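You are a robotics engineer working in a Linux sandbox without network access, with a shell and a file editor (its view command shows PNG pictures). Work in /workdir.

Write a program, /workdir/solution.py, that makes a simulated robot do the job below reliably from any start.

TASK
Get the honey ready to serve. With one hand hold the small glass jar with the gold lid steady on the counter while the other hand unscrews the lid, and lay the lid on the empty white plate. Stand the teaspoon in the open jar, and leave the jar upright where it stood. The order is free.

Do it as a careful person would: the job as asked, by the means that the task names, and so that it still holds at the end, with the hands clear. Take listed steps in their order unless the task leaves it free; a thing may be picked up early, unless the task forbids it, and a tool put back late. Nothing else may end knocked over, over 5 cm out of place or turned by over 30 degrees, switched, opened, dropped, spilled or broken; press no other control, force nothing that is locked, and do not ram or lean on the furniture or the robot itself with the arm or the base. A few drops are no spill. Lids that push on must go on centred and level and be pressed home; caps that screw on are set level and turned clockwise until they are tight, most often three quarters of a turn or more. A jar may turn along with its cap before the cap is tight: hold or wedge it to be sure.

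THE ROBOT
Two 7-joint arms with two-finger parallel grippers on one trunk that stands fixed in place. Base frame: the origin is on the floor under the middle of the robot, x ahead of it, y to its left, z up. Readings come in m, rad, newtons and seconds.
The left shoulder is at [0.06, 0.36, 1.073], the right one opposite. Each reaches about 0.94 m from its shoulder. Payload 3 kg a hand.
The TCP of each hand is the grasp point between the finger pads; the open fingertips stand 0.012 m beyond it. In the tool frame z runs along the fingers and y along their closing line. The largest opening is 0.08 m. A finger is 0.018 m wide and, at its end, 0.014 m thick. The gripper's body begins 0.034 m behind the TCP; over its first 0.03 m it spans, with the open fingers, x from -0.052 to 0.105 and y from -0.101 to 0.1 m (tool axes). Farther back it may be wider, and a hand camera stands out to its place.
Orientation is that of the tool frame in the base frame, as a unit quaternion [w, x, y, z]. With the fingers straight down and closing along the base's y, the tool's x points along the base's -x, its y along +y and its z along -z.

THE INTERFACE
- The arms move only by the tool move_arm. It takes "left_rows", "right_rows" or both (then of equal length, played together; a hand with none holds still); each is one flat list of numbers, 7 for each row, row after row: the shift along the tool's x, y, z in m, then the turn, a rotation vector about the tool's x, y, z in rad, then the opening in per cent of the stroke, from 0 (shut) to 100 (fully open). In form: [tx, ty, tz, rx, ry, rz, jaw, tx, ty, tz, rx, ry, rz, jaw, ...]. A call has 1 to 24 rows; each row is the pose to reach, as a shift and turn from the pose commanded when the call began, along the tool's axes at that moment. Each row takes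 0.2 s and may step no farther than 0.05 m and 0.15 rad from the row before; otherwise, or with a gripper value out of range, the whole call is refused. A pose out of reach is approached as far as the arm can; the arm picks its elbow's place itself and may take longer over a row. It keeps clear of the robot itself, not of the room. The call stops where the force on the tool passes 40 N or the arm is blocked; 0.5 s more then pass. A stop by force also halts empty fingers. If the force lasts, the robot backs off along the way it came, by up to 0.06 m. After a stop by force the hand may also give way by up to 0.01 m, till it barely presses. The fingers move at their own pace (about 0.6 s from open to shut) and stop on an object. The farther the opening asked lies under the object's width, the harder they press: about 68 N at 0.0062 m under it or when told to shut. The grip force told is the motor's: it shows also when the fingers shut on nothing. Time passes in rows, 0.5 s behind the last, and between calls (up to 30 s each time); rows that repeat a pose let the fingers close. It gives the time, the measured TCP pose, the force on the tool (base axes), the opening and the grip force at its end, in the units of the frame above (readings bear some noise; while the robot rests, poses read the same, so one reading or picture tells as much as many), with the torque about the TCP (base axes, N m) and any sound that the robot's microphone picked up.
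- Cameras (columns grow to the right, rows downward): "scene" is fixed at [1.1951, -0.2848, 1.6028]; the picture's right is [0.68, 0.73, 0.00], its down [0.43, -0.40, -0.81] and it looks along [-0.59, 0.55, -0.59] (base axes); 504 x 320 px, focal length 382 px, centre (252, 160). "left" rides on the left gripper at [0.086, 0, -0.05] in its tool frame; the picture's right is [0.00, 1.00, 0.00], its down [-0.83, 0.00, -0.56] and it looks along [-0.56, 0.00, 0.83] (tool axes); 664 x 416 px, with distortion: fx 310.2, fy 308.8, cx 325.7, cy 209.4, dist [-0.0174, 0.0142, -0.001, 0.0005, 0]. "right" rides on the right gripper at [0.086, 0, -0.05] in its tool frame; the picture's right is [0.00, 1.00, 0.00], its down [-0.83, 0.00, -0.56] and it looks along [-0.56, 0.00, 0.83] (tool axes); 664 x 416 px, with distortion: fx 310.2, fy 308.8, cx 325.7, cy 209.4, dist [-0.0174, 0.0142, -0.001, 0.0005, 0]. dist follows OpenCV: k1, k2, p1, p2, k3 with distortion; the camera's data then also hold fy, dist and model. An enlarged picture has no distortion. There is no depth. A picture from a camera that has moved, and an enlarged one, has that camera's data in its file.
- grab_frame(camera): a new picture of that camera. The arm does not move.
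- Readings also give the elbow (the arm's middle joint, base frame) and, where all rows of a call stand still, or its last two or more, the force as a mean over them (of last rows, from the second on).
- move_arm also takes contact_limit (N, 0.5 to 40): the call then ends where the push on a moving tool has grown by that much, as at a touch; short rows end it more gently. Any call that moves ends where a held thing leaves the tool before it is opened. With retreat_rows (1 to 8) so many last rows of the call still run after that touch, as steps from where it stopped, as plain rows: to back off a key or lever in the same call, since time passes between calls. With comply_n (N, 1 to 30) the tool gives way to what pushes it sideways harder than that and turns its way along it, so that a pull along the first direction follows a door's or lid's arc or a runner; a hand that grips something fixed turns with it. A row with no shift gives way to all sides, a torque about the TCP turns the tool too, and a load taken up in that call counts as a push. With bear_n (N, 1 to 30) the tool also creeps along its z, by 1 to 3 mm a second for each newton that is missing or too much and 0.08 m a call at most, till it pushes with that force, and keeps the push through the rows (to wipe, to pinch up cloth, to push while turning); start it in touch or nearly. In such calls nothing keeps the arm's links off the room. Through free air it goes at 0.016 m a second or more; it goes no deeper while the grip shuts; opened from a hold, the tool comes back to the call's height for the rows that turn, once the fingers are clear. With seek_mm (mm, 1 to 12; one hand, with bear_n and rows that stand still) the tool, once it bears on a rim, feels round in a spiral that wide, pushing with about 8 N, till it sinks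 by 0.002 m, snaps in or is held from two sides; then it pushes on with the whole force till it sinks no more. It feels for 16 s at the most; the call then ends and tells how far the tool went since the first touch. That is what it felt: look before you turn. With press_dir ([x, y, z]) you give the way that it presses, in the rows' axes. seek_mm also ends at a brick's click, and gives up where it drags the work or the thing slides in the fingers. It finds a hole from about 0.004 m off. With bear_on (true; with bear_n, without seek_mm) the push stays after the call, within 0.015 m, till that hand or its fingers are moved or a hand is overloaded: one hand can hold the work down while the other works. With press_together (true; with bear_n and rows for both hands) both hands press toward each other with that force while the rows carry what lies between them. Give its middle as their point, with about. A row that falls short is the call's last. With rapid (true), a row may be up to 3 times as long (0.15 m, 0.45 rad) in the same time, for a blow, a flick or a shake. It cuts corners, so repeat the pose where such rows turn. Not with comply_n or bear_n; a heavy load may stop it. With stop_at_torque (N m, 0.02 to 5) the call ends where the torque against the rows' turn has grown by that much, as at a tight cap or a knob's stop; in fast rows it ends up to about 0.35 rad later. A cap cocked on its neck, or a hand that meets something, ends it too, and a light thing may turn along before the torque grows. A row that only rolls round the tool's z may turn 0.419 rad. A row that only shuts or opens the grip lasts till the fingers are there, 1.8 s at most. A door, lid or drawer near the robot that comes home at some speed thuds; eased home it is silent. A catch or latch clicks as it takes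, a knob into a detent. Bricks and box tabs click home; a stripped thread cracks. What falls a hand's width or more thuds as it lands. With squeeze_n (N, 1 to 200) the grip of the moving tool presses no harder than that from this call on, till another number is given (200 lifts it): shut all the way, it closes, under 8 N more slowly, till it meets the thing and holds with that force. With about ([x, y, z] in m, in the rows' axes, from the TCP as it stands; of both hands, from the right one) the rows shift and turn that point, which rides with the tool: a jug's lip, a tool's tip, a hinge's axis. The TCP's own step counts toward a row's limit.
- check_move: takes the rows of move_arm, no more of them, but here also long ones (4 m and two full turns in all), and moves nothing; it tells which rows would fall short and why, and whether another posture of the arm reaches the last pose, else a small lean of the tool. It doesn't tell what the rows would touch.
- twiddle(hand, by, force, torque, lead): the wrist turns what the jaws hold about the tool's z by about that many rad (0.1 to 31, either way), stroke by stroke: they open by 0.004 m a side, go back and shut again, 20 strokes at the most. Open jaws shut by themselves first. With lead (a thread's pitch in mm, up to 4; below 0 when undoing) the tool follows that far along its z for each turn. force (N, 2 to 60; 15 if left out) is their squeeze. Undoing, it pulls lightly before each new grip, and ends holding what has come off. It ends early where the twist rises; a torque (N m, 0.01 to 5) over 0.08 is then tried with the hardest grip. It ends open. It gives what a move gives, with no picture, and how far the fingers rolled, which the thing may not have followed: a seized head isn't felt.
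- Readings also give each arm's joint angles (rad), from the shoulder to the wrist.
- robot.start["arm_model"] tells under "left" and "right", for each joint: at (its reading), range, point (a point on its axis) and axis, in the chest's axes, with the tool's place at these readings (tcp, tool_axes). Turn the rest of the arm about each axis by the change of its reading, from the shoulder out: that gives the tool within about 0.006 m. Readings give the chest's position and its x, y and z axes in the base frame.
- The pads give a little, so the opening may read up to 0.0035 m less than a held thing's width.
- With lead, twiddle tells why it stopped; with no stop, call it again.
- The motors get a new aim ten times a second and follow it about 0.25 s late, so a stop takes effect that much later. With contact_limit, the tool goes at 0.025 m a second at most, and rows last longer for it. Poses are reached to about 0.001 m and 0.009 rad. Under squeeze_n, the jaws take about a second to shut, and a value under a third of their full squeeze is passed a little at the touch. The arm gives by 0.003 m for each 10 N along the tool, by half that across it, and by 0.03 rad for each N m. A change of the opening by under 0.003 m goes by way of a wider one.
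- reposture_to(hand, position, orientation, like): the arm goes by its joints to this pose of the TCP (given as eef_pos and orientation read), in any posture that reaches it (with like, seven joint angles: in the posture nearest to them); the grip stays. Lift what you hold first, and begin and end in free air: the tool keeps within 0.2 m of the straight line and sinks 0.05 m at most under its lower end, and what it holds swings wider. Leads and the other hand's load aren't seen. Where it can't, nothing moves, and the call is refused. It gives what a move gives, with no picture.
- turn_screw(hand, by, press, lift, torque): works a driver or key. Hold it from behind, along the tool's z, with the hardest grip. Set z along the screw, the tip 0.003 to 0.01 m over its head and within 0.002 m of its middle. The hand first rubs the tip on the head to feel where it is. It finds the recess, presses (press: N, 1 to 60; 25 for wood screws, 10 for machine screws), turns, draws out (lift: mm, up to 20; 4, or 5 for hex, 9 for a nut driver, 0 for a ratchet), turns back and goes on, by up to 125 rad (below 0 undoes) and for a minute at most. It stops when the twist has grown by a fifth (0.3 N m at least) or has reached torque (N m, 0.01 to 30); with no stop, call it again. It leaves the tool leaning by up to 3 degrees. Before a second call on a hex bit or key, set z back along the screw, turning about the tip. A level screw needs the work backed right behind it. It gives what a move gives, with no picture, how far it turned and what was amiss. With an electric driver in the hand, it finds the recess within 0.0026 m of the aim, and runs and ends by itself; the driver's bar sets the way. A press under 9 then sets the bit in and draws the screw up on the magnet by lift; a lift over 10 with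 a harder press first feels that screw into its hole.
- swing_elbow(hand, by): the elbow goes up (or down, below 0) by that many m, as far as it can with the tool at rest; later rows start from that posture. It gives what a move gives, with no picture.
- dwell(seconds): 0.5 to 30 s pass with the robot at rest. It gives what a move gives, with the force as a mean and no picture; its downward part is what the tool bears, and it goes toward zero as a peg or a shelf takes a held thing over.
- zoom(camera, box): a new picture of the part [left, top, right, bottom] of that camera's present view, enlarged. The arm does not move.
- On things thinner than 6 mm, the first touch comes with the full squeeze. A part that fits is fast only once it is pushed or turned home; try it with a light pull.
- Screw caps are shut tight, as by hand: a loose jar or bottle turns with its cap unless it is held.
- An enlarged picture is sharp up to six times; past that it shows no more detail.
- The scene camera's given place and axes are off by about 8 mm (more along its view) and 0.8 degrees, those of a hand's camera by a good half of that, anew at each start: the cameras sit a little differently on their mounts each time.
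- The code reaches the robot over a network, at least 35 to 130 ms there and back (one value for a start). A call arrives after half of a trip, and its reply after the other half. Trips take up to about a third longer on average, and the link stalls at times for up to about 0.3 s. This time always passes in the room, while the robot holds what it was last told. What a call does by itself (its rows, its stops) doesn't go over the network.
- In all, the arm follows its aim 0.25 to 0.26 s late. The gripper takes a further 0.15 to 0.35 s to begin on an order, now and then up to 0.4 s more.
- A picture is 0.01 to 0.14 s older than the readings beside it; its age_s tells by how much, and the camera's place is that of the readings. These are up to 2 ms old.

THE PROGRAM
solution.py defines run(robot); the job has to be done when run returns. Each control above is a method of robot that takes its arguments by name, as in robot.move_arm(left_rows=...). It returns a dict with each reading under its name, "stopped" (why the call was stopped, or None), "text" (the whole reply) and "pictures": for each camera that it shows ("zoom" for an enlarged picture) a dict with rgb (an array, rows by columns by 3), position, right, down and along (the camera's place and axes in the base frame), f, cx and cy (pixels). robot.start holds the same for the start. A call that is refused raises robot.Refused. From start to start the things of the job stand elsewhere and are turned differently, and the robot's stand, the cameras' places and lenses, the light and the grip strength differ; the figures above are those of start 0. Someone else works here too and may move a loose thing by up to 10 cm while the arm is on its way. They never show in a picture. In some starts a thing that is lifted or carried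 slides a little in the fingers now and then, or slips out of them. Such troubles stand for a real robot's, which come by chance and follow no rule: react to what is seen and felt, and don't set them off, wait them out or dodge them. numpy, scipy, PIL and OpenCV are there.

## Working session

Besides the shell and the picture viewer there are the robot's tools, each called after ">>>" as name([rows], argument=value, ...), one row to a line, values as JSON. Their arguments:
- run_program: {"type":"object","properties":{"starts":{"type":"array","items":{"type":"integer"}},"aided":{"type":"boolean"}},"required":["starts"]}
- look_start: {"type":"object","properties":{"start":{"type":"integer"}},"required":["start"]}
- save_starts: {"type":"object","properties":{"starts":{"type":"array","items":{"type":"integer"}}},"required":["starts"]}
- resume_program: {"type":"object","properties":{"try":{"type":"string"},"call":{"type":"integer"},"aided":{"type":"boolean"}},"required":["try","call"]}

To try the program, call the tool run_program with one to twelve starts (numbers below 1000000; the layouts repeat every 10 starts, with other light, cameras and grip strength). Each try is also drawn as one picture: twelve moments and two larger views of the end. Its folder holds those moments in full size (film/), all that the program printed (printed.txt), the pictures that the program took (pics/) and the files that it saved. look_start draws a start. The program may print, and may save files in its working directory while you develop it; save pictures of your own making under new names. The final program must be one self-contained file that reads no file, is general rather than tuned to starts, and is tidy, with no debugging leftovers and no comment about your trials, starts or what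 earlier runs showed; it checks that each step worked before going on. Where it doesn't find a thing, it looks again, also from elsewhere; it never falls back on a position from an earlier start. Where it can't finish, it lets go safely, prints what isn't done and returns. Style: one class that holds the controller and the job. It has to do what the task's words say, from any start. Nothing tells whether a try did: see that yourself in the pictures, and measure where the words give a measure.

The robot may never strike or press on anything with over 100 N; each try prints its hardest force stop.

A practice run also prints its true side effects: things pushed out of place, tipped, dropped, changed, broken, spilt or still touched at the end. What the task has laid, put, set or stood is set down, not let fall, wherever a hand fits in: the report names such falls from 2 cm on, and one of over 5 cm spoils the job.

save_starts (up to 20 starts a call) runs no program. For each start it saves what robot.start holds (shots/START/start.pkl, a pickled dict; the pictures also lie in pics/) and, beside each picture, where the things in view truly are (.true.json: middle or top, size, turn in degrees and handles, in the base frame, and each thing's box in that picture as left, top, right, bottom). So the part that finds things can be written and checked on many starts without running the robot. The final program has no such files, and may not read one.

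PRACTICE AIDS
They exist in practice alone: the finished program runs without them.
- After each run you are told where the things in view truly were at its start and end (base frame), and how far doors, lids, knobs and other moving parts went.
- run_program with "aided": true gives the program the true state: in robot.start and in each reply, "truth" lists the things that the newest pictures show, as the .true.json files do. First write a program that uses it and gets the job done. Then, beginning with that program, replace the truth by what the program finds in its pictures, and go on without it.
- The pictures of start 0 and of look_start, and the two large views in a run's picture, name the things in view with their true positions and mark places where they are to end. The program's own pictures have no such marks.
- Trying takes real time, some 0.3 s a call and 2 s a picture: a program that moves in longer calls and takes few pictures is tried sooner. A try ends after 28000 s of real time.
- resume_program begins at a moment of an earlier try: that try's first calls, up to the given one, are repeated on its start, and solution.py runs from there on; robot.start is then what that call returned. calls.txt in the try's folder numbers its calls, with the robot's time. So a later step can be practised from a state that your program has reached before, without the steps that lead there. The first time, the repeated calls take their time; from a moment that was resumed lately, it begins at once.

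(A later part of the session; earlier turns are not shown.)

```bash
cd /workdir && cat src/30_camera.py src/35_find.py
```

```text
    # ------------------------------------------------------------- cameras

    def read_picture(self, camera, picture):
        """A view: the picture, its camera's data and the balls of the robot that may hide things."""
        fingers = [self.pose(hand)[0] + self.pose(hand)[1] @ (0, side * (self.width(hand) / 2 + out), back)
                   for hand in HANDS for side in (-1, 1)
                   for out, back in ((0.006, 0.004), (0.008, -0.01), (0.014, -0.024), (0.018, -0.038))]
        centres, radii = zip(*(self.whole_arm(hand) for hand in HANDS), (fingers, np.full(len(fingers), 0.0135)))
        view = SimpleNamespace(
            camera=camera, rgb=np.ascontiguousarray(picture["rgb"]), position=np.array(picture["position"]),
            axes=np.column_stack([picture["right"], picture["down"], picture["along"]]),
            focal=np.array([picture["f"], picture.get("fy") or picture["f"]]),
            centre=np.array([picture["cx"], picture["cy"]]) - 0.5,
            lens=np.array(picture["dist"] if picture.get("dist") is not None else np.zeros(5), float))
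        view.size = np.array(view.rgb.shape[1::-1])
        view.reach = self.sight_range(view, np.vstack(centres), np.concatenate(radii))
        return view

    def sight_range(self, view, centres, radii):
        """How far each pixel sees before one of these balls is in the way."""
        coarse = view.size // 4
        pixels = (np.dstack(np.meshgrid(*map(np.arange, coarse))).reshape(-1, 2) + 0.5) * view.size / coarse
        eye, rays = self.rays(view, pixels)
        apart = np.linalg.norm(centres - eye, axis=1) > radii + 0.025
        away, radii = centres[apart] - eye, radii[apart]
        ranges = np.linalg.norm(away, axis=1)
        reach = np.where(rays @ away.T > np.sqrt(ranges ** 2 - radii ** 2), ranges, 9.0).min(axis=1)
        reach = cv2.erode(reach.reshape(coarse[::-1]).astype(np.float32), np.ones((3, 3)))
        return cv2.resize(reach, view.size.tolist(), interpolation=cv2.INTER_NEAREST)

    def look(self, camera):
        self.call("dwell", seconds=0.5)
        return self.read_picture(camera, self.call("grab_frame", camera=camera)["pictures"][camera])

    def look_closer(self, view, point, size):
        """An enlarged picture, about that many m high, round a point in a view just taken."""
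        half = size / 2 * view.focal[0] / np.linalg.norm(point - view.position) * view.size / view.size[1]
        half = np.minimum(half, view.size / 2)
        middle = np.clip(self.project(view, point), half, view.size - half)
        reply = self.call("zoom", camera=view.camera, box=[*(middle - half).tolist(), *(middle + half).tolist()])
        return self.read_picture(view.camera, reply["pictures"]["zoom"])

    def eye(self, view):
        """Place and axes of a view's camera, corrected for how it sits on its mount."""
        mount = self.mounts[view.camera]
        return view.position + view.axes @ mount[:3], view.axes @ Rotation.from_rotvec(mount[3:]).as_matrix()

    def project(self, view, points):
        """Pixels of points in the base frame; those behind the camera land outside the picture."""
        eye, axes = self.eye(view)
        local = (np.asarray(points) - eye) @ axes
        x, y = np.moveaxis(np.clip(local[..., :2] / np.maximum(local[..., 2:], 1e-6), -1.6, 1.6), -1, 0)
        k1, k2, p1, p2, k3 = view.lens
        square = x * x + y * y
        radial = 1 + square * (k1 + square * (k2 + square * k3))
        bent = np.stack([x * radial + 2 * p1 * x * y + p2 * (square + 2 * x * x),
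                         y * radial + 2 * p2 * x * y + p1 * (square + 2 * y * y)], axis=-1)
        return np.where(square[..., None] < 2.4, bent * view.focal + view.centre, -1e4)

    def rays(self, view, pixels):
        """The camera's place and unit vectors from it through the pixels."""
        eye, axes = self.eye(view)
        flat = (np.asarray(pixels, float) - view.centre) / view.focal
        flat = cv2.undistortPoints(flat.reshape(-1, 1, 2), np.eye(3), view.lens)[:, 0]
        rays = np.column_stack([flat, np.ones(len(flat))]) @ axes.T
        return eye, rays / np.linalg.norm(rays, axis=1, keepdims=True)

    def on_level(self, view, pixels, height=0.0):
        """Where the pixels' rays meet the level that high over the counter."""
        eye, rays = self.rays(view, pixels)
        return eye + rays * ((self.counter + height - eye[2]) / np.minimum(rays[:, 2], -1e-3))[:, None]

    def grid(self, corner, size, cell, height=0.0):
        """Points of a level grid; rows run along y and columns along x."""
        x, y = np.meshgrid(*(start + np.arange(round(extent / cell)) * cell for start, extent in zip(corner, size)))
        return np.dstack([x, y, np.full_like(x, self.counter + height)])

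    def sample(self, view, image, points):
        """An image of this view at a grid of points, and which of them are in sight."""
        pixels = self.project(view, points).astype(np.float32)
        ranges = np.linalg.norm(points - view.position, axis=-1)
        return (cv2.remap(image, pixels, None, cv2.INTER_LINEAR, borderMode=cv2.BORDER_REPLICATE),
                cv2.remap(view.reach, pixels, None, cv2.INTER_NEAREST) > ranges)

    def coarseness(self, view, points):
        """About how much of the counter one pixel covers at these points, in m."""
        away = points - self.eye(view)[0]
        depth = np.maximum(away @ view.axes[:, 2], 1e-3)
        return depth / view.focal[0] * np.sqrt(depth / np.abs(away[..., 2]))

    def landmarks(self, view):
        """Pixels and descriptors of the specks on the counter, described as seen from above."""
        cell = 0.0015
        points = self.grid(AREA_CORNER, AREA_SIZE, cell)
        gray, seen = self.sample(view, cv2.cvtColor(view.rgb, cv2.COLOR_RGB2GRAY), points)
        seen = cv2.erode((seen & (self.coarseness(view, points) < 0.004)).astype(np.uint8), np.ones((9, 9)))
        sift = cv2.SIFT_create(2500, contrastThreshold=0.02)
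        specks = {speck.pt: cv2.KeyPoint(*speck.pt, speck.size, 0) for speck in sift.detect(gray, seen)}
        specks, descriptors = sift.compute(gray, list(specks.values()))
        if len(specks) < 2:
            return np.zeros((0, 2)), np.zeros((0, 128), np.float32)
        places = AREA_CORNER + (np.array([speck.pt for speck in specks]) - 0.25) * cell
        return self.project(view, np.column_stack([places, np.full(len(places), self.counter)])), descriptors

    def pair_up(self, views):
        """For each two views, the pixels in both of specks that they share."""
        pairs = []
        marks = [(view, *self.landmarks(view)) for view in views]
        for (first, pixels, looks), (second, others, other_looks) in itertools.combinations(marks, 2):
            if min(len(pixels), len(others)) < 12:
                continue
            found = np.array([(best.queryIdx, best.trainIdx) for best, rival
                              in cv2.BFMatcher().knnMatch(looks, other_looks, k=2)
                              if best.distance < 0.75 * rival.distance]).reshape(-1, 2)
            if len(found) >= 12:
                here, there = pixels[found[:, 0]], others[found[:, 1]]
                _, agree = cv2.estimateAffine2D(self.on_level(first, here)[:, :2] * 1000,
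                                                self.on_level(second, there)[:, :2] * 1000, ransacReprojThreshold=3)
                agree = np.flatnonzero(agree)
                if len(agree) >= 12:
                    agree = self.rng.permutation(agree)[:80]
                    pairs.append((first, here[agree], second, there[agree]))
        return pairs

    def calibrate(self, views):
        """Fit the counter's height and the cameras' mounts so that the views agree on the counter."""
        pairs = self.pair_up(views)
        if not pairs:
            raise Setback("the views have nothing in common")

        def misfit(values):
            self.counter = values[0]
            self.mounts = dict(zip(CAMERAS, values[1:].reshape(-1, 6)))
            errors = [values[1:] / np.tile([0.005] * 3 + [0.01] * 3, len(CAMERAS))]
            for first, here, second, there in pairs:
                one, two = self.on_level(first, here), self.on_level(second, there)
                blur = np.hypot(self.coarseness(first, one), self.coarseness(second, two))
                errors.append(((one - two)[:, :2] / blur[:, None]).ravel())
            return np.concatenate(errors)

        start = np.concatenate([[self.counter]] + [self.mounts[camera] for camera in CAMERAS])
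        return misfit(least_squares(misfit, start, loss="soft_l1", x_scale=0.01).x)

    # ------------------------------------------------------ finding things

    @staticmethod
    def offsets(cell, reach):
        """The x and y of a square stencil's cells from its middle."""
        steps = np.arange(-round(reach / cell), round(reach / cell) + 1) * cell
        return np.meshgrid(steps, steps)

    @staticmethod
    def blur(image, sigma):
        return cv2.GaussianBlur(image, (0, 0), sigma)

    @staticmethod
    def mean_under(image, seen, stencil, share=0.6):
        """Mean of what is seen under the stencil at each cell; NaN where less than that share is seen."""
        stencil, seen = (stencil / stencil.sum()).astype(np.float32), seen.astype(np.float32)
        cover = cv2.filter2D(seen, -1, stencil, borderType=cv2.BORDER_CONSTANT)
        total = cv2.filter2D(image * seen, -1, stencil, borderType=cv2.BORDER_CONSTANT)
        return total / np.where(cover > share, cover, np.nan)

    @staticmethod
    def peak(scores, points):
        """The highest score and its x and y."""
        scores = np.nan_to_num(scores, nan=-1.0)
        best = np.unravel_index(np.argmax(scores), scores.shape)
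        return float(scores[best]), points[best][:2]

    @staticmethod
    def brightness(view):
        return np.log(cv2.cvtColor(view.rgb, cv2.COLOR_RGB2GRAY).astype(np.float32) + 10)

    @staticmethod
    def yellowness(view):
        red, green, blue = cv2.split(np.log(view.rgb.astype(np.float32) + 8))
        tint = green - blue - 0.5 * abs(red - green)
        return np.clip((tint - np.percentile(tint, 30)) / 0.5, 0, 1)

    def window(self, near, reach, cell, height=0.0):
        """A grid round a place, or over the whole area."""
        if near is None:
            return self.grid(AREA_CORNER, AREA_SIZE, cell, height)
        return self.grid(near[:2] - reach, (2 * reach, 2 * reach), cell, height)

    def blend(self, views, points, measure):
        """Mean of measure(view) over the views, the sharper ones counting more, and where any sees well."""
        total, weights, well_seen = 0.0, 1e-9, False
        for view in views:
            values, seen = measure(view)
            coarseness = self.coarseness(view, points)
            weight = seen * (0.001 / coarseness) ** 3
            total, weights = total + values * weight, weights + weight
            well_seen = well_seen | (seen & (coarseness < 0.003))
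        return (total / weights).astype(np.float32), well_seen

    def map_counter(self, views):
        """Note where the counter is bare: only there do views from different places show the same specks."""
        points = self.window(None, 0, 0.002)
        total, squares, weights, weight_squares = np.zeros((4, *points.shape[:2]), np.float32)
        for view in views:
            bright, seen = self.sample(view, self.brightness(view), points)
            seen &= self.blur((bright > np.log(252)).astype(np.float32), 3) < 0.1
            specks = self.blur(bright, 1.5) - self.blur(bright, 4)
            weight = (seen * np.clip(2 - self.coarseness(view, points) / 0.003, 0, 1)).astype(np.float32)
            specks *= weight / np.sqrt(self.blur(specks ** 2, 5) + 0.015 ** 2)
            total, squares = total + specks, squares + specks ** 2
            weights, weight_squares = weights + weight, weight_squares + weight ** 2
        agreement = self.blur(total ** 2 - squares, 7) / (self.blur(weights ** 2 - weight_squares, 7) + 0.1)
        bare = cv2.resize(agreement, self.bare.shape[::-1], interpolation=cv2.INTER_AREA) > 0.35
        bare = cv2.morphologyEx(bare.astype(np.uint8), cv2.MORPH_OPEN, np.ones((5, 5)))
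        self.bare = cv2.morphologyEx(bare, cv2.MORPH_CLOSE, np.ones((5, 5))) > 0
        self.front = np.percentile(self.window(None, 0, MAP_CELL)[self.bare, 0], 1)

    def find_lid(self, views, top, near=None):
        """Middle of the gold lid whose top is that high over the counter, or None."""
        cell = 0.002
        points = self.window(near, 0.2, cell, top - LID_HEIGHT / 2)
        gold, seen = self.blend(views, points, lambda view: self.sample(view, self.yellowness(view), points))
        radius = np.hypot(*self.offsets(cell, 0.06))
        score, middle = self.peak(self.mean_under(gold, seen, radius < LID_RADIUS, 0.45) - 1.5
                                  * self.mean_under(gold, seen, abs(radius - 0.053) < 0.007, 0.3), points)
        self.debug = [score]
        if score < 0.35:
            return None
        cell = 0.0004
        points = self.window(middle, 0.08, cell, top)
        x, y = self.offsets(cell, 0.066)

        def fit(view):
            away = self.eye(view)[0] - self.spot(middle, top)
            outline = np.minimum.reduce([
                np.hypot(x - away[0] * part, y - away[1] * part) - (LID_RADIUS - 0.0008) * (1 - part)
                for part in np.linspace(0, LID_HEIGHT / (away[2] + LID_HEIGHT), 8)])
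            gold, seen = self.sample(view, self.yellowness(view), points)
            edge = (self.mean_under(gold, seen, abs(outline + 0.002) < 0.002, 0.5)
                    - self.mean_under(gold, seen, abs(outline - 0.002) < 0.002, 0.5))
            self.debug.append(self.peak(edge, points)[0])
            return self.peak(edge, points)

        fits = map(fit, sorted(views, key=lambda view: self.coarseness(view, self.spot(middle, top))))
        return next((exact for score, exact in fits if score > 0.3 and np.linalg.norm(exact - middle) < 0.015), None)

    def find_plate(self, views, near=None):
        """Middle of the plain bright disc of the plate's size, or None."""
        cell = 0.002
        points = self.window(near, 0.26, cell, PLATE_HEIGHT)

        def measure(view):
            bright, seen = self.sample(view, self.blur(self.brightness(view), 0.6), points)
            fine = self.blur(bright, 1.0) - self.blur(bright, 2.5)
            return np.array([self.blur(bright, 1.0) - self.blur(bright, 8), np.minimum(abs(fine) / 0.02, 1)]), seen

        (step, specks), seen = self.blend(views, points, measure)
        radius = np.hypot(*self.offsets(cell, 0.14))
        rim = (self.mean_under(step, seen, abs(radius - PLATE_RADIUS + 0.004) < 0.003, 0.4)
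               - self.mean_under(step, seen, abs(radius - PLATE_RADIUS - 0.004) < 0.003, 0.4))
        plain = (self.mean_under(specks, seen, abs(radius - 0.125) < 0.015, 0.3)
                 - self.mean_under(specks, seen, radius < 0.08, 0.3))
        score, middle = self.peak(np.where(plain > 0.25, rim, 0), points)
        self.debug = (score, self.peak(plain, points)[0], rim, plain, points)
        return middle if score > 0.2 else None

    def edge_marks(self, view, points, sigma, faint):
        """The lie of edges on a grid, as cosine and sine of twice their normal's angle; faint ones count less."""
        bright, seen = self.sample(view, self.brightness(view), points)
        dy, dx = np.gradient(self.blur(bright, sigma))
        energy = dx * dx + dy * dy + faint ** 2
        return np.array([(dx * dx - dy * dy) / energy, 2 * dx * dy / energy]), seen

    def lengthwise(self, straight, slanted, azimuth):
        """How much such edges run along an azimuth."""
        cos, sin, _ = self.heading(2 * azimuth).astype(np.float32)
        return -cos * straight - sin * slanted

    def find_mouth(self, views, near=None):
        """Middle of the open jar, by the crisp ring of its mouth, or None."""
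        cell = 0.0007 if near is not None else 0.001
        points = self.window(near, 0.17, cell, JAR_HEIGHT)
        (straight, slanted), seen = self.blend(views, points, lambda view: self.edge_marks(view, points, 0.7, 0.04))
        x, y = self.offsets(cell, 0.03)
        ring, angle = abs(np.hypot(x, y) - 0.0255) < 0.002, 2 * np.arctan2(y, x)
        edges = sum(cv2.filter2D(marks * seen, -1, (ring * way / ring.sum()).astype(np.float32))
                    for marks, way in ((straight, np.cos(angle)), (slanted, np.sin(angle))))
        score, middle = self.peak(edges, points)
        self.debug = score
        return middle if score > 0.3 else None

    def spoon_marks(self, view, points):
        """Darkness, glints and the lie of edges on a grid, each against its surroundings."""
        rows, columns = points.shape[:2]
        fine = cv2.resize(points, (2 * columns, 2 * rows), interpolation=cv2.INTER_LINEAR)
        bright, seen = self.sample(view, self.brightness(view), fine)
        dull = cv2.morphologyEx(bright, cv2.MORPH_OPEN, cv2.getStructuringElement(cv2.MORPH_ELLIPSE, (9, 9)))
        dy, dx = np.gradient(self.blur(bright, 0.9))
        energy = self.blur(dx * dx + dy * dy, 2) + 0.015 ** 2
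        marks = np.dstack([-dull, np.minimum(bright - dull, 0.5), (dx * dx - dy * dy) / energy, 2 * dx * dy / energy])
        marks = cv2.resize(marks, (columns, rows), interpolation=cv2.INTER_AREA)
        seen = cv2.erode(seen[::2, ::2].astype(np.float32), np.ones((3, 3)))
        marks -= self.blur(marks * seen[..., None], 15) / (self.blur(seen, 15)[..., None] + 1e-6)
        marks[..., 0] = np.clip(marks[..., 0], -0.15, 0.5)
        return np.moveaxis(marks, 2, 0), seen > 0

    def past_jar(self, view):
        """The view without what the jar hides."""
        balls = np.array([self.spot(self.at["jar"], height) for height in (0.02, 0.05, 0.08)])
        reach = np.minimum(view.reach, self.sight_range(view, balls, np.full(3, JAR_RADIUS + 0.005)))
        return SimpleNamespace(**{**vars(view), "reach": reach})

    def find_spoon(self, views, near=None):
        """The x and y of the lying spoon's middle and the azimuth from its handle to its bowl, or None."""
        cell = 0.002
        points = self.window(near, 0.2, cell, SPOON_HEIGHT / 2)
        points = points[:, (points[0, :, 0] > self.front + 0.01) & (points[0, :, 0] < FARTHEST)]
        (dark, glints, straight, slanted), seen = self.blend(
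            views, points, lambda view: self.spoon_marks(self.past_jar(view), points))
        seen &= self.room_at(points) > 0
        x, y = self.offsets(cell, 0.09)
        beliefs = [(place, -0.7) for place in self.false_spoons]
        if "spoon" in self.things:
            beliefs.append((self.at["spoon"], 0.5))

        def fit(azimuth):
            cos, sin, _ = self.heading(azimuth)
            along, across = x * cos + y * sin, abs(y * cos - x * sin)
            oval = np.hypot((along - 0.0485) / 0.0215, across / 0.0145)
            shaft = (along > -SPOON_LENGTH / 2) & (along < 0.024)
            bowl, handle = (self.mean_under(marks, seen, inside, 0.8) - self.mean_under(marks, seen, beside, 0.5)
                            for marks, inside, beside in (
                                (4 * dark + 12 * glints, oval < 1, abs(oval - 1.6) < 0.3),
                                (3 * dark + 8 * glints + 3 * self.lengthwise(straight, slanted, azimuth),
                                 shaft * np.clip(3 - across / cell, 0, 1), shaft & (abs(across - 0.0125) < 0.0035))))
            scores = np.minimum(bowl, handle) + 0.3 * np.maximum(bowl, handle)
            self.maps[azimuth] = scores.copy(), points
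            for place, bonus in beliefs:
                if self.heading(place[2]) @ self.heading(azimuth) > 0.97:
                    scores += bonus * (np.linalg.norm(points[..., :2] - place[:2], axis=2) < 0.02)
            return (*self.peak(scores, points), azimuth)

        self.maps = {}
        rough = max(map(fit, range(0, 360, 6)), key=lambda result: result[0])[2]
        score, middle, azimuth = max(map(fit, rough + np.arange(-4, 5)), key=lambda result: result[0])
        self.debug = score
        return np.append(middle, azimuth) if score > (1.5 if near is None else 2.0) else None

    def spoon_in_jar(self, view):
        """Whether a view from above shows the straight edges of a handle inside the jar's mouth."""
        cell = 0.0004
        x, y = self.offsets(cell, 0.03)
        points = self.spot(self.at["jar"], JAR_HEIGHT) + np.dstack([x, y, 0 * x])
        (straight, slanted), _ = self.edge_marks(view, points, 1.5, 0.012)
        scores = []
        for azimuth in range(0, 360, 6):
            cos, sin, _ = self.heading(azimuth)
            band = (x * cos + y * sin > 0.003) & (abs(y * cos - x * sin) < 0.007) & (np.hypot(x, y) < 0.021)
            scores.append(self.lengthwise(straight, slanted, azimuth)[band].mean())
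        self.debug = max(scores)
        return max(scores) > 0.2

    def find_held_tip(self, views, poses):
        """The held spoon's tip in the tool frame, or None, from two views of a still camera with the hand moved."""
        change = self.blur(self.brightness(views[0]) - self.brightness(views[1]), 1)
        shade = cv2.resize(cv2.medianBlur(np.uint8(np.clip(128 + 200 * change[::4, ::4], 0, 255)), 31),
                           change.shape[::-1])
        change = self.blur(np.minimum(abs(change - (shade.astype(np.float32) - 128) / 200) / 0.08, 1), 2)
        model = np.array([(back, 0) for back in np.linspace(0.045, 0.085, 14)]
                         + [(0.0215 + 0.018 * size * np.cos(angle), 0.012 * size * np.sin(angle))
                            for size in (0.5, 1) for angle in np.linspace(0, 2 * np.pi, 12, endpoint=False)])
        angles, lengths = np.meshgrid(np.arctan2(*self.spoon_in_hand[::2]) + np.radians(np.arange(-60, 60, 0.5)),
                                      np.arange(0.085, 0.14, 0.002))
        ways = np.column_stack([np.sin(angles).ravel(), np.zeros(angles.size), np.cos(angles).ravel()])
        local = ways[:, None] * (lengths.reshape(-1, 1, 1) - model[:, :1]) + model[:, 1:] * (0, 1, 0)
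        scores = 1.0
        for view, (place, tool) in zip(views, poses):
            changed, seen = self.sample(view, change, place + local @ tool.T)
            scores = np.minimum(scores, (changed * seen).mean(axis=1))
        self.debug = scores.max()
        self.maps = change, scores.reshape(angles.shape)
        return ways[scores.argmax()] * lengths.ravel()[scores.argmax()] if scores.max() > 0.4 else None

    def find(self, name, views, near=None):
        if name == "jar":
            return self.find_mouth(views, near) if self.jar_open else self.find_lid(views, LID_TOP, near)
        if name == "lid":
            return self.find_lid(views, LID_HEIGHT + PLATE_WELL / 2, near)
        return self.find_plate(views, near) if name == "plate" else self.find_spoon(views, near)
```

```bash
cd /workdir && cat src/40_track.py src/50_handle.py
```

```text
    # ------------------------------------------------------- keeping track

    def note(self, name, place, margin=0.04):
        """Remember where a thing is, and its bulk as upright cylinders; the counter round it counts as free."""
        self.at[name] = place
        self.unsure.pop(name, None)
        radius, top = BULK[name]
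        middles = [place] if name != "spoon" else [place[:2] + along * self.heading(place[2])[:2]
                                                   for along in np.linspace(-0.056, 0.056, 5)]
        self.things[name] = [(*middle, radius, self.counter + top) for middle in middles]
        if name == "jar" and self.spoon_stands:
            self.things[name].append((*place, 0.045, self.counter + SPOON_LENGTH + 0.005))
        cells = self.window(None, 0, MAP_CELL)[..., :2]
        for middle in middles:
            self.bare |= np.linalg.norm(cells - middle, axis=2) < radius + margin
        free = (self.bare | (cells[..., 0] < self.front + 0.04)).astype(np.uint8)
        self.room = cv2.distanceTransform(free, cv2.DIST_L2, 5) * MAP_CELL

    def apart(self, name, place):
        return np.linalg.norm(self.at[name][:2] - place[:2])

    def room_for(self, name, places):
        """Level gap from each of these places to the other things and the clutter."""
        spots = np.array([self.spot(place) for place in places])
        posts = [post for other, thing in self.things.items() if other != name for post in thing]
        return np.minimum(self.gap_to_posts(spots[:, None], np.zeros(1), posts), self.room_at(spots))

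    def free_spots(self, name, near, wanted_gap):
        """Free places on the counter: those near `near`, with room all round and clear of the edge first."""
        spots = self.grid((self.front + 0.08, -0.36), (0.85 - self.front - 0.08, 0.76), 0.04).reshape(-1, 3)[:, :2]
        gaps = self.room_for(name, spots)
        costs = (np.linalg.norm(spots - near[:2], axis=1) - 2 * np.minimum(gaps, wanted_gap)
                 - np.minimum(spots[:, 0] - self.front, 0.13))
        return [spots[n] for n in np.argsort(costs) if gaps[n] > 0.09]

    def free_hands(self):
        return [hand for hand in HANDS if not self.held[hand]]

    def holder_of(self, name):
        return next((hand for hand in HANDS if self.held[hand] == name), None)

    def tour(self, stray=0.0):
        """Views of the whole counter within reach, from places up to `stray` off the usual ones."""
        views = []
        for hand in self.free_hands():
            if not self.held[OTHER[hand]]:
                self.park(OTHER[hand])
            for x, y, azimuth, pitch, camera_up in TOUR:
                place = self.spot((x, y * SIDE[hand]) + self.rng.uniform(-stray, stray, 2), 0.31)
                choice = self.choose(hand, [[(place, self.aim(azimuth * SIDE[hand], pitch, camera_up))]])
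                if choice is not None:
                    self.travel(hand, choice[1][0])
                    views.append(self.look(hand))
        return views

    @staticmethod
    def viewpoint(target, tool, distance):
        """The pose with these tool axes from which the hand's camera has the target in the middle."""
        dip = np.radians(CAMERA_DIP)
        return target - tool @ (CAMERA_AT + distance * np.array([-np.sin(dip), 0, np.cos(dip)])), tool

    def look_at(self, place):
        """A list with a view of a place, as straight from above as a free hand can take it."""
        hands = sorted(self.free_hands(), key=lambda hand: -SIDE[hand] * place[1])
        for pitch, hand in itertools.product((90 - CAMERA_DIP, 40, 22), hands):
            in_the_way = len(hands) == 2 and np.linalg.norm(self.pose(OTHER[hand])[0][:2] - place) < 0.4
            paths = [[self.viewpoint(self.spot(place), self.aim(azimuth, pitch), 0.32)]
                     for azimuth in range(-150, 181, 30)]
            choice = self.choose(hand, paths, seeds=6, other=False if in_the_way else None)
            if choice is not None:
                if in_the_way:
                    self.park(OTHER[hand])
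                self.travel(hand, choice[1][0])
                return [self.look(hand)]
        return []

    def sight(self, name, view):
        """Take a last look at a thing; the step is off if the thing isn't where it was."""
        before = self.at[name]
        found = self.find(name, [view], before)
        if found is None:
            self.unsure[name] = before[:2]
            raise Setback(f"the {name} is not to be seen where it was")
        self.note(name, found)
        if self.apart(name, before) > 0.015 or name == "spoon" and np.cos(np.radians(found[2] - before[2])) < 0.97:
            raise Setback(f"the {name} is not where it was")

    def found_at_jar(self, name):
        """Look whether the lid is on the jar or the spoon in it, and note that."""
        views = self.look_at(self.at["jar"])
        if not views:
            raise Setback("no camera can look down on the jar")
        if name == "lid":
            self.jar_open = self.find_lid(views, LID_TOP, self.at["jar"]) is None
            return not self.jar_open
        closer = self.look_closer(views[0], self.spot(self.at["jar"], JAR_HEIGHT), 0.12)
        self.sight("jar", views[0])
        self.spoon_stands = self.spoon_in_jar(closer)
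        self.note("jar", self.at["jar"])
        return self.spoon_stands

    def searches(self, near):
        """Ever more views in which to look for a thing, and where in them: first round where it was."""
        views = []
        for shift in ((0, 0), (0.09, 0.08), (0.06, -0.12), (-0.07, 0.02)) if near is not None else ():
            views += self.look_at(near + shift)
            if views:
                yield views, near
        yield views + self.tour(stray=0.05) + [self.look("scene")], None

    def locate(self):
        """Find a thing whose place is unsure."""
        name = next(name for name in BULK if name in self.unsure)
        near = self.unsure[name]
        if name in ("lid", "spoon") and near is not None and self.apart("jar", near) < 0.1:
            if self.jar_open and self.found_at_jar(name):
                del self.unsure[name]
                return
        for views, place in self.searches(near):
            found = self.find(name, views, place)
            if found is not None:
                return self.note(name, found)
        raise Setback(f"the {name} is not to be seen")

    def survey(self):
        """Calibrate the cameras, map the counter and find the things."""
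        views = [self.look(camera) for camera in CAMERAS]
        self.calibrate(views)
        views += self.tour()
        self.calibrate(views)
        self.map_counter(views)
        self.unsure = dict.fromkeys(("jar", "plate", "spoon"))
        self.surveyed = True
        for name in list(self.unsure):
            found = self.find(name, views)
            if found is None:
                return
            self.note(name, found, margin=0.04 + BULK[name][1])

    def inspect(self):
        self.unsure.update({name: self.at[name] for name in ("jar", "plate", "lid")})
        self.inspected = True

    # ------------------------------------------------------------ handling

    def way_in(self, place, tool):
        """Three poses that lead to a grasp: down from a safe height, then along the fingers."""
        short = place - BACK_OFF * tool[:, 2]
        return [(np.append(short[:2], max(short[2] + 0.02, self.counter + HOVER)), tool), (short, tool), (place, tool)]

    def has_lost(self, hand):
        return bool(self.held[hand]) and self.width(hand) < max(0.001, self.grip_width[hand] - 0.025)

    def check_hold(self, hand):
        if self.has_lost(hand):
            raise Setback(f"the {self.held[hand]} has slipped out of the {hand} hand")

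    def check_free(self, hand, stopped):
        """Check a move on which nothing should be met or lost."""
        self.check_hold(hand)
        if stopped:
            raise Setback(f"the {hand} hand was stopped: {stopped}")

    def free_move(self, hand, place, tool=None, **options):
        self.check_free(hand, self.move(hand, place, tool, **options))

    def touch_down(self, hand, depth, step=0.0015):
        """Lower the hand gently by up to that depth; tells whether it met something."""
        stopped = self.shift(hand, -depth * UP, step=step, contact_limit=2.5)
        self.check_hold(hand)
        return bool(stopped)

    def grasp(self, hand, name, least, most):
        """Shut the fingers and check by their width that they have the thing."""
        if not least < self.set_jaw(hand, 0, SQUEEZE) < most:
            if name != "lid" or self.jar_open:
                self.unsure[name] = self.at[name][:2]
            raise Setback(f"the {hand} hand has not got the {name}")
        self.held[hand] = name
        self.grip_width[hand] = self.width(hand)

    def carry_lid(self, hand):
        place, tool = self.pose(hand)
        self.load[hand] = np.array([(*(tool.T @ (-LID_HEIGHT / 2 * UP)), LID_RADIUS)])
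        self.things.pop("lid", None)
        self.lid_set_down = False

    def carry_spoon(self, hand, tip):
        """Remember that the hand has the spoon, with the tip at that place in the tool frame."""
        self.spoon_in_hand = tip
        self.load[hand] = np.array([(*(part * tip), 0.016) for part in (0.88, 0.65, 0.4)])
        self.things.pop("spoon", None)

    def let_go(self, hand):
        """Open the fingers and leave by the way in; what they held wants a new look."""
        place, tool = self.pose(hand)
        name, load = self.held[hand], self.load[hand]
        if name and (name != "lid" or self.jar_open):
            self.unsure[name] = (place + tool @ load[-1, :3] if len(load) else place)[:2]
        self.held[hand], self.load[hand] = None, np.zeros((0, 4))
        if self.jaw[hand] == 0:
            self.set_jaw(hand, min(self.width(hand) + 0.018, OPENING))
        if place[2] < self.counter + HOVER - 0.01:
            for place, _ in self.way_in(place, tool)[1::-1]:
                self.move(hand, place, step=0.015)
        if self.jaw[hand] < OPENING:
            self.set_jaw(hand, OPENING)

    def put_away(self):
        """Lay the spoon or the lid on a free spot of the counter."""
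        hand = self.holder_of("spoon") or self.holder_of("lid")
        name, pitch, camera_up, reach = self.held[hand], LID_PITCH, True, 0.0
        if name == "spoon":
            angle = np.degrees(np.arctan2(*self.spoon_in_hand[::2]))
            pitch, camera_up, reach = np.clip(abs(angle) + 8, 50, 90), angle > 0, 0.045
        self.park(OTHER[hand])
        for spot in self.free_spots(name, self.pose(hand)[0], 0.17)[:12]:
            paths = [[(self.spot(spot, height) - reach * self.heading(azimuth), self.aim(azimuth, pitch, camera_up))
                      for height in (HOVER, 0.08, 0.018)] for azimuth in -SIDE[hand] * np.arange(0, 91, 30)]
            choice = self.choose(hand, paths, seeds=6, touching=("counter",))
            if choice is not None:
                self.travel(hand, choice[1][0])
                self.touch_down(hand, HOVER - 0.06, step=0.005) or self.touch_down(hand, 0.06)
                return self.let_go(hand)
        raise Setback(f"there is no free spot for the {name}")

    def recover(self):
        """Get the hands clear after a setback; a lid or spoon that is still well held is kept."""
        for hand in sorted(HANDS, key=lambda hand: self.held[hand] == "jar"):
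            name = self.held[hand]
            if name == "spoon" and not self.has_lost(hand) or name == "lid" and self.jar_open and not self.has_lost(hand):
                place = self.pose(hand)[0]
                over_jar = self.apart("jar", place) < 0.07
                rise = self.counter + (JAR_HEIGHT + SPOON_LENGTH if over_jar and name == "spoon" else HOVER) - place[2]
                self.shift(hand, max(rise, 0) * UP, step=0.01)
                if not self.has_lost(hand):
                    continue
            elif name == "jar":
                self.shift(hand, -(CARRY_LIFT + 0.01) * UP, step=0.0015, contact_limit=2.5)
            self.let_go(hand)
```

```bash
cd /workdir && cat src/60_jar.py src/70_spoon.py src/80_plate.py src/90_job.py
```

```text
    # ------------------------------------------------------------- the jar

    def hold_pose(self, jar, azimuth, lift=0.0):
        return self.spot(jar, HOLD_HEIGHT + lift) - 0.004 * self.heading(azimuth), self.aim(azimuth, HOLD_PITCH)

    def take_jar(self, hand, azimuth, posture):
        self.travel(hand, posture)
        self.sight("jar", self.look(hand))
        self.free_move(hand, *self.way_in(*self.hold_pose(self.at["jar"], azimuth))[1], step=0.02)
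        self.sight("jar", self.look(hand))
        self.unsure["jar"] = self.at["jar"]
        self.free_move(hand, *self.hold_pose(self.at["jar"], azimuth), step=0.005, contact_limit=3)
        self.grasp(hand, "jar", 2 * JAR_RADIUS - 0.006, 2 * JAR_RADIUS + 0.003)
        self.homes.setdefault("jar", self.unsure.pop("jar"))

    def press_jar_down(self, hand):
        place, tool = self.pose(hand)
        self.play(hand, [(place, tool)] * 5, bear_n=10, press_dir=(-tool.T @ UP).tolist(), bear_on=True)

    def plan_carrying(self, goal):
        """Hand, azimuth, first posture and line to carry the jar to the goal, round other things and unturned; or None."""
        way = goal - self.at["jar"]
        aside = np.array([-way[1], way[0]]) / (np.linalg.norm(way) + 1e-6)
        parts = np.linspace(0, 1, 13)[:, None]
        bows = (0, 0.03, -0.03, 0.06, -0.06, 0.1, -0.1)
        lines = [self.at["jar"] + parts * way + bow * np.sin(np.pi * parts) * aside for bow in bows]
        for line in sorted(lines, key=lambda line: -np.minimum(self.room_for("jar", line), JAR_RADIUS + 0.02).sum()):
            plans = []
            for hand in HANDS if line[:, 0].min() > min(self.front + 0.05, *line[[0, -1], 0]) - 0.001 else ():
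                azimuths = -SIDE[hand] * np.arange(-30, 136, 15)
                paths = [self.way_in(*self.hold_pose(line[0], azimuth))
                         + [self.hold_pose(place, azimuth, CARRY_LIFT) for place in line[::2]]
                         + self.way_in(*self.hold_pose(goal, azimuth))[::-1] for azimuth in azimuths]
                scores, postures = self.rate(hand, paths, touching=("jar",), other=False)
                if scores.max() > 0:
                    plans.append((scores.max(), hand, azimuths[scores.argmax()], postures[scores.argmax(), 0], line))
            if plans:
                return max(plans, key=lambda plan: plan[0])[1:]
        return None

    def carry_jar(self, hand, azimuth, posture, line):
        self.park(OTHER[hand])
        self.take_jar(hand, azimuth, posture)
        self.free_move(hand, self.pose(hand)[0] + CARRY_LIFT * UP, step=0.006)
        corners = [self.pose(hand)] + [self.hold_pose(place, azimuth, CARRY_LIFT) for place in line[1:]]
        poses = [pose for first, last in zip(corners, corners[1:]) for pose in self.between(first, last, 0.015)]
        self.check_free(hand, self.play(hand, poses + poses[-1:], contact_limit=4))
        if not self.touch_down(hand, CARRY_LIFT + 0.008):
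            raise Setback("the jar has found no footing")
        self.let_go(hand)

    def move_jar(self, near, wanted_gap, suits):
        """Carry the jar to a free spot for which suits() holds."""
        stood = self.at["jar"]
        for spot in self.free_spots("jar", near, wanted_gap)[:12]:
            self.note("jar", spot)
            suitable = suits()
            self.note("jar", stood)
            carrying = suitable and self.plan_carrying(spot)
            if carrying:
                return self.carry_jar(*carrying)
        raise Setback("there is no better spot for the jar")

    def return_jar(self):
        plan = self.plan_carrying(self.homes["jar"])
        if plan is None:
            raise Setback("the jar can't be carried back")
        self.carry_jar(*plan)

    def plate_hand(self):
        return "left" if self.at["plate"][1] > 0 else "right"

    def lid_pose(self, azimuth, lift=0.0):
        return self.spot(self.at["jar"], LID_TOP + lift), self.aim(azimuth, LID_PITCH)

    def plan_strokes(self, hold_azimuth, hold_posture):
        """First and last azimuth of the widest strokes that the holding hand leaves room for, and a posture; or None."""
        swings = [hold_azimuth + 180 + np.array([first, first + sweep]) for sweep in (2 * WIDEST_SWING, 50, 35)
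                  for first in np.unique(np.linspace(-WIDEST_SWING, WIDEST_SWING - sweep, 3))]
        paths = [self.way_in(*self.lid_pose((first + last) / 2))
                 + [self.lid_pose(first + part * (last - first)) for part in (0.25, 0, 0.25, 0.5, 0.75, 1)]
                 for first, last in swings]
        choice = self.choose(self.plate_hand(), paths, merit=np.ptp(swings, axis=1) / 40,
                             touching=("jar", "hand"), other=hold_posture)
        return choice and (*swings[choice[0]], choice[1][0])

    def plan_holding(self):
        """Azimuth and first posture of a hold on the jar that lets the hand on the plate's side work, or None."""
        holder = OTHER[self.plate_hand()]
        azimuths = -SIDE[holder] * np.arange(40, 131, 10)
        paths = [self.way_in(*self.hold_pose(self.at["jar"], azimuth)) for azimuth in azimuths]
        scores, postures = self.rate(holder, paths, touching=("jar",), other=False)
        plans = []
        for n in np.flatnonzero(scores > 0):
            strokes = self.plan_strokes(azimuths[n], postures[n, -1])
            if strokes:
                plans.append((scores[n] + (strokes[1] - strokes[0]) / 40, azimuths[n], postures[n, 0]))
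        return max(plans, key=lambda plan: plan[0])[1:] if plans else None

    def bring_jar_near(self):
        self.move_jar(0.75 * np.array(WORK_SPOT) + 0.25 * self.at["jar"], 0.15, self.plan_holding)

    def open_jar(self):
        """Hold the jar down with one hand and unscrew the lid with the hand on the plate's side."""
        opener = self.plate_hand()
        plan = self.plan_holding()
        if plan is None:
            return self.bring_jar_near()
        self.park(opener)
        self.take_jar(OTHER[opener], *plan)
        self.press_jar_down(OTHER[opener])
        strokes = self.plan_strokes(plan[0], self.joints(OTHER[opener]))
        if strokes is None:
            raise Setback("the lid is out of reach")
        first, last, posture = strokes
        self.travel(opener, posture)
        self.sight("jar", self.look(opener))
        self.free_move(opener, *self.lid_pose((first + last) / 2, 0.02), step=0.015)
        self.free_move(opener, *self.lid_pose((first + last) / 2), step=0.004, contact_limit=4)
        self.unscrew(opener, first, last)
        self.jar_open = True
        self.carry_lid(opener)
        self.free_move(opener, *self.lid_pose((first + last) / 2, 0.025), turn=0.08)
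        self.free_move(opener, self.pose(opener)[0] - 0.05 * self.pose(opener)[1][:, 2], step=0.015)

    def unscrew(self, hand, first, last):
        """Turn the lid anticlockwise, stroke by stroke, till a light pull lifts it off."""
        for _ in range(int(720 / (last - first))):
            rise, next_rise = np.minimum(THREAD_PITCH / 360 * (self.lid_turned + np.array([0, last - first])), 0.003)
            self.free_move(hand, *self.lid_pose(first, rise))
            self.grasp(hand, "lid", 2 * LID_RADIUS - 0.006, 2 * LID_RADIUS + 0.003)
            self.free_move(hand, *self.lid_pose(last, next_rise), turn=0.09)
            self.lid_turned += last - first
            if self.lid_turned >= 270:
                if not self.shift(hand, 0.015 * UP, step=0.001, contact_limit=4):
                    return
                self.free_move(hand, *self.lid_pose(last, next_rise))
                self.press_jar_down(OTHER[hand])
            self.held[hand] = None
            self.set_jaw(hand, OPENING)
        raise Setback("the lid does not come off")

    # ------------------------------------------------------------- the lid

    def lid_paths(self, place):
        """Ways to come down on a place with the lid, or on the lid, from all sides."""
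        return [[(self.spot(place, height), self.aim(azimuth, LID_PITCH))
                 for height in (HOVER, 0.08, PLATE_WELL + LID_HEIGHT)] for azimuth in range(-150, 181, 15)]

    def plan_laying(self, hand, **setting):
        """The pose that lays the lid on the plate, as near its middle as may be, and the first posture; or None."""
        inward = self.chains[hand]["points"][1, :2] - self.at["plate"]
        for off in (0, 0.02, 0.035):
            paths = self.lid_paths(self.at["plate"] + off * inward / np.linalg.norm(inward))
            choice = self.choose(hand, paths, seeds=6, touching=("plate", "counter", "lid"), **setting)
            if choice is not None:
                return paths[choice[0]][-1], choice[1][0]
        return None

    def lay_lid(self):
        hand = self.holder_of("lid")
        plan = self.plan_laying(hand)
        if plan is None:
            self.park(OTHER[hand])
            plan = self.plan_laying(hand)
        if plan is None:
            return self.put_away()
        (place, tool), posture = plan
        self.travel(hand, posture)
        self.sight("plate", self.look(hand))
        self.free_move(hand, place + 0.025 * UP, tool, step=0.02)
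        if not self.touch_down(hand, 0.035):
            raise Setback("the lid has not met the plate")
        self.let_go(hand)
        self.lid_set_down = True

    def pick_lid(self):
        hand = self.plate_hand()
        self.park(OTHER[hand])
        paths = self.lid_paths(self.at["lid"])
        choice = self.choose(hand, paths, seeds=6, touching=("plate", "counter", "lid"))
        if choice is None:
            return self.clear_jar_from("lid")
        self.travel(hand, choice[1][0])
        self.sight("lid", self.look(hand))
        self.free_move(hand, self.spot(self.at["lid"], 0.045), paths[choice[0]][-1][1], step=0.02)
        self.touch_down(hand, 0.035)
        self.grasp(hand, "lid", 2 * LID_RADIUS - 0.006, 2 * LID_RADIUS + 0.003)
        self.carry_lid(hand)
        self.free_move(hand, self.pose(hand)[0] + 0.06 * UP, step=0.012)

    def clear_jar_from(self, name):
        """Make room for the hand by a thing that can't be picked up."""
        if self.apart("jar", self.at[name]) > 0.2:
            raise Setback(f"the {name} is out of reach")
        self.move_jar(self.at["jar"], 0.18, lambda: self.apart("jar", self.at[name]) > 0.2)

    # ----------------------------------------------------------- the spoon

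    def spoon_grasp(self, lean, camera_up):
        """The pose with the fingers' lowest corners on the counter by the handle's end, and the tip in its frame."""
        middle, ahead = self.spot(self.at["spoon"]), self.heading(self.at["spoon"][2])
        tool = self.aim(self.at["spoon"][2], 90 - lean, camera_up)
        corner = middle - (0.055 - 0.0003 * lean) * ahead
        place = corner - tool @ (-FINGER_HALF_WIDTH if camera_up else FINGER_HALF_WIDTH, 0, FINGER_TIP)
        return place, tool, tool.T @ (middle + SPOON_LENGTH / 2 * ahead + 0.008 * UP - place)

    def plan_picking(self, hands, grips, rate_use):
        """Hand, grip and first posture to pick the spoon up, or None; rate_use(hand, tip) rates what is to follow."""
        plans = []
        for hand, (rank, grip) in itertools.product(hands, enumerate(grips)):
            place, tool, tip = self.spoon_grasp(*grip)
            sights = [self.aim(self.at["spoon"][2], pitch, grip[1]) for pitch in ((58, 75) if grip[1] else (85,))]
            paths = [[self.viewpoint(self.spot(self.at["spoon"]), sight, 0.24), (place + 0.06 * UP, tool),
                      (place, tool)] for sight in sights]
            scores, postures = self.rate(hand, paths, touching=("spoon", "counter"), jaw=0.03, other=False)
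            use = rate_use(hand, tip) if scores.max() > 0 else -1
            if use > 0:
                plans.append((scores.max() + use - 0.1 * rank, hand, grip, postures[scores.argmax(), 0]))
        return max(plans, key=lambda plan: plan[0])[1:] if plans else None

    def pick_spoon(self, hand, grip, posture):
        self.park(OTHER[hand])
        self.travel(hand, posture)
        self.sight("spoon", self.look(hand))
        place, tool, tip = self.spoon_grasp(*grip)
        self.jaw[hand] = 0.03
        self.unsure["spoon"] = self.at["spoon"][:2]
        self.free_move(hand, place + 0.06 * UP, tool)
        self.free_move(hand, place + 0.025 * UP, tool, step=0.015)
        if not self.touch_down(hand, 0.031) or self.pose(hand)[0][2] > place[2] + 0.004:
            raise Setback("the fingers have not come down beside the spoon")
        if self.set_jaw(hand, 0, 6) < 0.001:
            self.false_spoons.append(self.at["spoon"])
            del self.things["spoon"]
        self.grasp(hand, "spoon", 0.001, 0.012)
        del self.unsure["spoon"]
        self.carry_spoon(hand, tip)
        self.free_move(hand, self.pose(hand)[0] + 0.06 * UP, step=0.012)

    def standing_path(self, tip, azimuth):
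        """Poses that bring the spoon upright over the jar from the side, lower it to the bottom and back off."""
        angle = np.degrees(np.arctan2(*tip[::2]))
        tool = self.aim(azimuth, 92 - abs(angle), angle < 0)
        place = self.spot(self.at["jar"], JAR_FLOOR) - 0.004 * self.heading(azimuth) - tool @ tip
        return [(place + 0.115 * UP - 0.04 * self.heading(azimuth), tool), (place + 0.115 * UP, tool),
                (place + 0.06 * UP, tool)] + self.way_in(place, tool)[::-1]

    def plan_standing(self, hand, tip, azimuths=None, **setting):
        """Score, azimuth and postures of the best way to stand the spoon in the jar."""
        azimuths = -SIDE[hand] * np.arange(-60, 136, 15) if azimuths is None else azimuths
        scores, postures = self.rate(hand, [self.standing_path(tip, azimuth) for azimuth in azimuths],
                                     seeds=8, touching=("jar", "counter"), **setting)
        return scores.max(), azimuths[scores.argmax()], postures[scores.argmax()]

    def post_watcher(self, watcher, azimuth, postures):
        """Bring the free hand's camera to where it sees the spoon over the jar from the side."""
        ways = list(itertools.product((-140, -120, -100, -80, -60, 60, 80, 100, 120, 140), (15, 0)))
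        paths = [[self.viewpoint(self.spot(self.at["jar"], JAR_HEIGHT + 0.04), self.aim(azimuth + turn, pitch), 0.3)]
                 for turn, pitch in ways]
        rated = [self.rate(watcher, paths, other=posture) for posture in postures[[0, 3]]]
        scores = np.minimum(rated[0][0], rated[1][0])
        if scores.max() <= 0:
            raise Setback("the other hand can't watch the jar")
        merit = np.array([abs(np.sin(np.radians(turn))) for turn, _ in ways])
        self.travel(watcher, rated[0][1][np.argmax(scores + merit), 0])

    def aim_spoon(self, hand, azimuth):
        """Bring the tip over the jar's mouth, as the other hand's camera sees it; gives the pose at the bottom."""
        watcher = OTHER[hand]
        for _ in range(3):
            views, poses = [], []
            for pose in self.standing_path(self.spoon_in_hand, azimuth)[:2]:
                self.free_move(hand, *pose)
                views.append(self.look(watcher))
                poses.append(self.pose(hand))
            self.check_hold(hand)
            self.sight("jar", views[0])
            expected, tip = self.spoon_in_hand, self.find_held_tip(views, poses)
            if tip is None:
                raise Setback("the spoon is not to be seen in the hand")
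            self.carry_spoon(hand, tip)
            if self.plan_standing(hand, tip, [azimuth], start=self.joints(hand))[0] < 0:
                raise Setback("the spoon has turned too far in the fingers")
            if np.linalg.norm(tip - expected) < 0.012:
                return self.standing_path(tip, azimuth)[3]
        raise Setback("the spoon keeps turning in the fingers")

    def stand_spoon(self):
        plan = self.plan_picking(HANDS, SPOON_GRIPS, lambda hand, tip: self.plan_standing(hand, tip, other=False)[0])
        if plan is None:
            if all(self.plan_standing(hand, self.spoon_grasp(*SPOON_GRIPS[0])[2], other=False)[0] < 0 for hand in HANDS):
                return self.bring_jar_near()
            return self.clear_jar_from("spoon")
        hand = plan[0]
        self.pick_spoon(*plan)
        score, azimuth, postures = self.plan_standing(hand, self.spoon_in_hand, other=False)
        if score < 0:
            raise Setback("the jar is out of the spoon's reach")
        self.travel(hand, postures[0])
        self.post_watcher(OTHER[hand], azimuth, postures)
        place, tool = self.aim_spoon(hand, azimuth)
        self.free_move(hand, place + 0.11 * UP, tool)
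        if self.touch_down(hand, 0.09, step=0.005):
            raise Setback("the spoon has met the jar's rim")
        if not self.touch_down(hand, 0.04):
            raise Setback("the spoon has not met the jar's bottom")
        self.let_go(hand)
        self.things["jar"].append((*self.at["jar"], 0.045, self.counter + SPOON_LENGTH))

    # ----------------------------------------------------------- the plate

    def draw_plate_near(self):
        raise Setback("the plate is out of reach")

    def push_plate_back(self):
        raise Setback("the plate is out of reach")

    # ------------------------------------------------------------- the job

    def lid_laid(self):
        return self.lid_set_down and "lid" in self.things and self.apart("lid", self.at["plate"]) < 0.06

    def astray(self, name, slack):
        return name in self.homes and self.apart(name, self.homes[name]) > slack

    def release_jar(self):
        self.let_go(self.holder_of("jar"))

    def next_step(self):
        """What is to be done now, or None when all is done."""
        if not self.surveyed:
            return self.survey
        if self.holder_of("jar") and not self.holder_of("lid"):
            return self.release_jar
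        if self.unsure:
            return self.locate
        if self.holder_of("spoon"):
            return self.put_away
        if self.holder_of("lid"):
            return self.lay_lid
        if not self.lid_laid():
            if self.plan_laying(self.plate_hand(), other=False) is None:
                return self.draw_plate_near
            return self.pick_lid if self.jar_open else self.open_jar
        if self.astray("plate", 0.04):
            return self.push_plate_back
        if not self.spoon_stands:
            return self.stand_spoon
        if self.astray("jar", 0.015):
            return self.return_jar
        return None if self.inspected else self.inspect

    def attempt(self, step, *arguments):
        """Run a step; tells whether it went through."""
        try:
            step(*arguments)
        except (Setback, self.robot.Refused) as trouble:
            print(f"Setback: {trouble}")
            return False
        return True

    def wind_up(self):
        """Leave nothing in the hands, the jar in its place if it can be, and the arms clear."""
        self.attempt(self.recover)
        for hand in HANDS:
            if self.held[hand] and not self.attempt(self.put_away):
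                self.attempt(self.touch_down, hand, 0.3)
                self.attempt(self.let_go, hand)
        if self.astray("jar", 0.015) and "jar" not in self.unsure and not self.attempt(self.return_jar):
            self.attempt(self.recover)
        for hand in HANDS:
            self.attempt(self.park, hand)

    def report(self):
        goals = {"unscrewing the lid": self.jar_open, "laying the lid on the plate": self.lid_laid(),
                 "standing the spoon in the jar": self.spoon_stands,
                 "leaving the jar where it stood": not self.astray("jar", 0.03),
                 "leaving the plate where it stood": not self.astray("plate", 0.05),
                 "a last look at it all": self.inspected and not self.unsure}
        undone = [goal for goal, done in goals.items() if not done]
        print("Not done: " + "; ".join(undone) + "." if undone else "The honey is ready to serve.")

    def work(self):
        failures = 0
        for _ in range(MOST_STEPS):
            step = self.next_step()
            if step is None or failures == MOST_FAILURES_IN_A_ROW:
                break
            if self.attempt(step):
                failures = 0
            else:
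                failures += 1
                self.attempt(self.recover)
        self.wind_up()
        self.report()


def run(robot):
    HoneyJob(robot).work()
```

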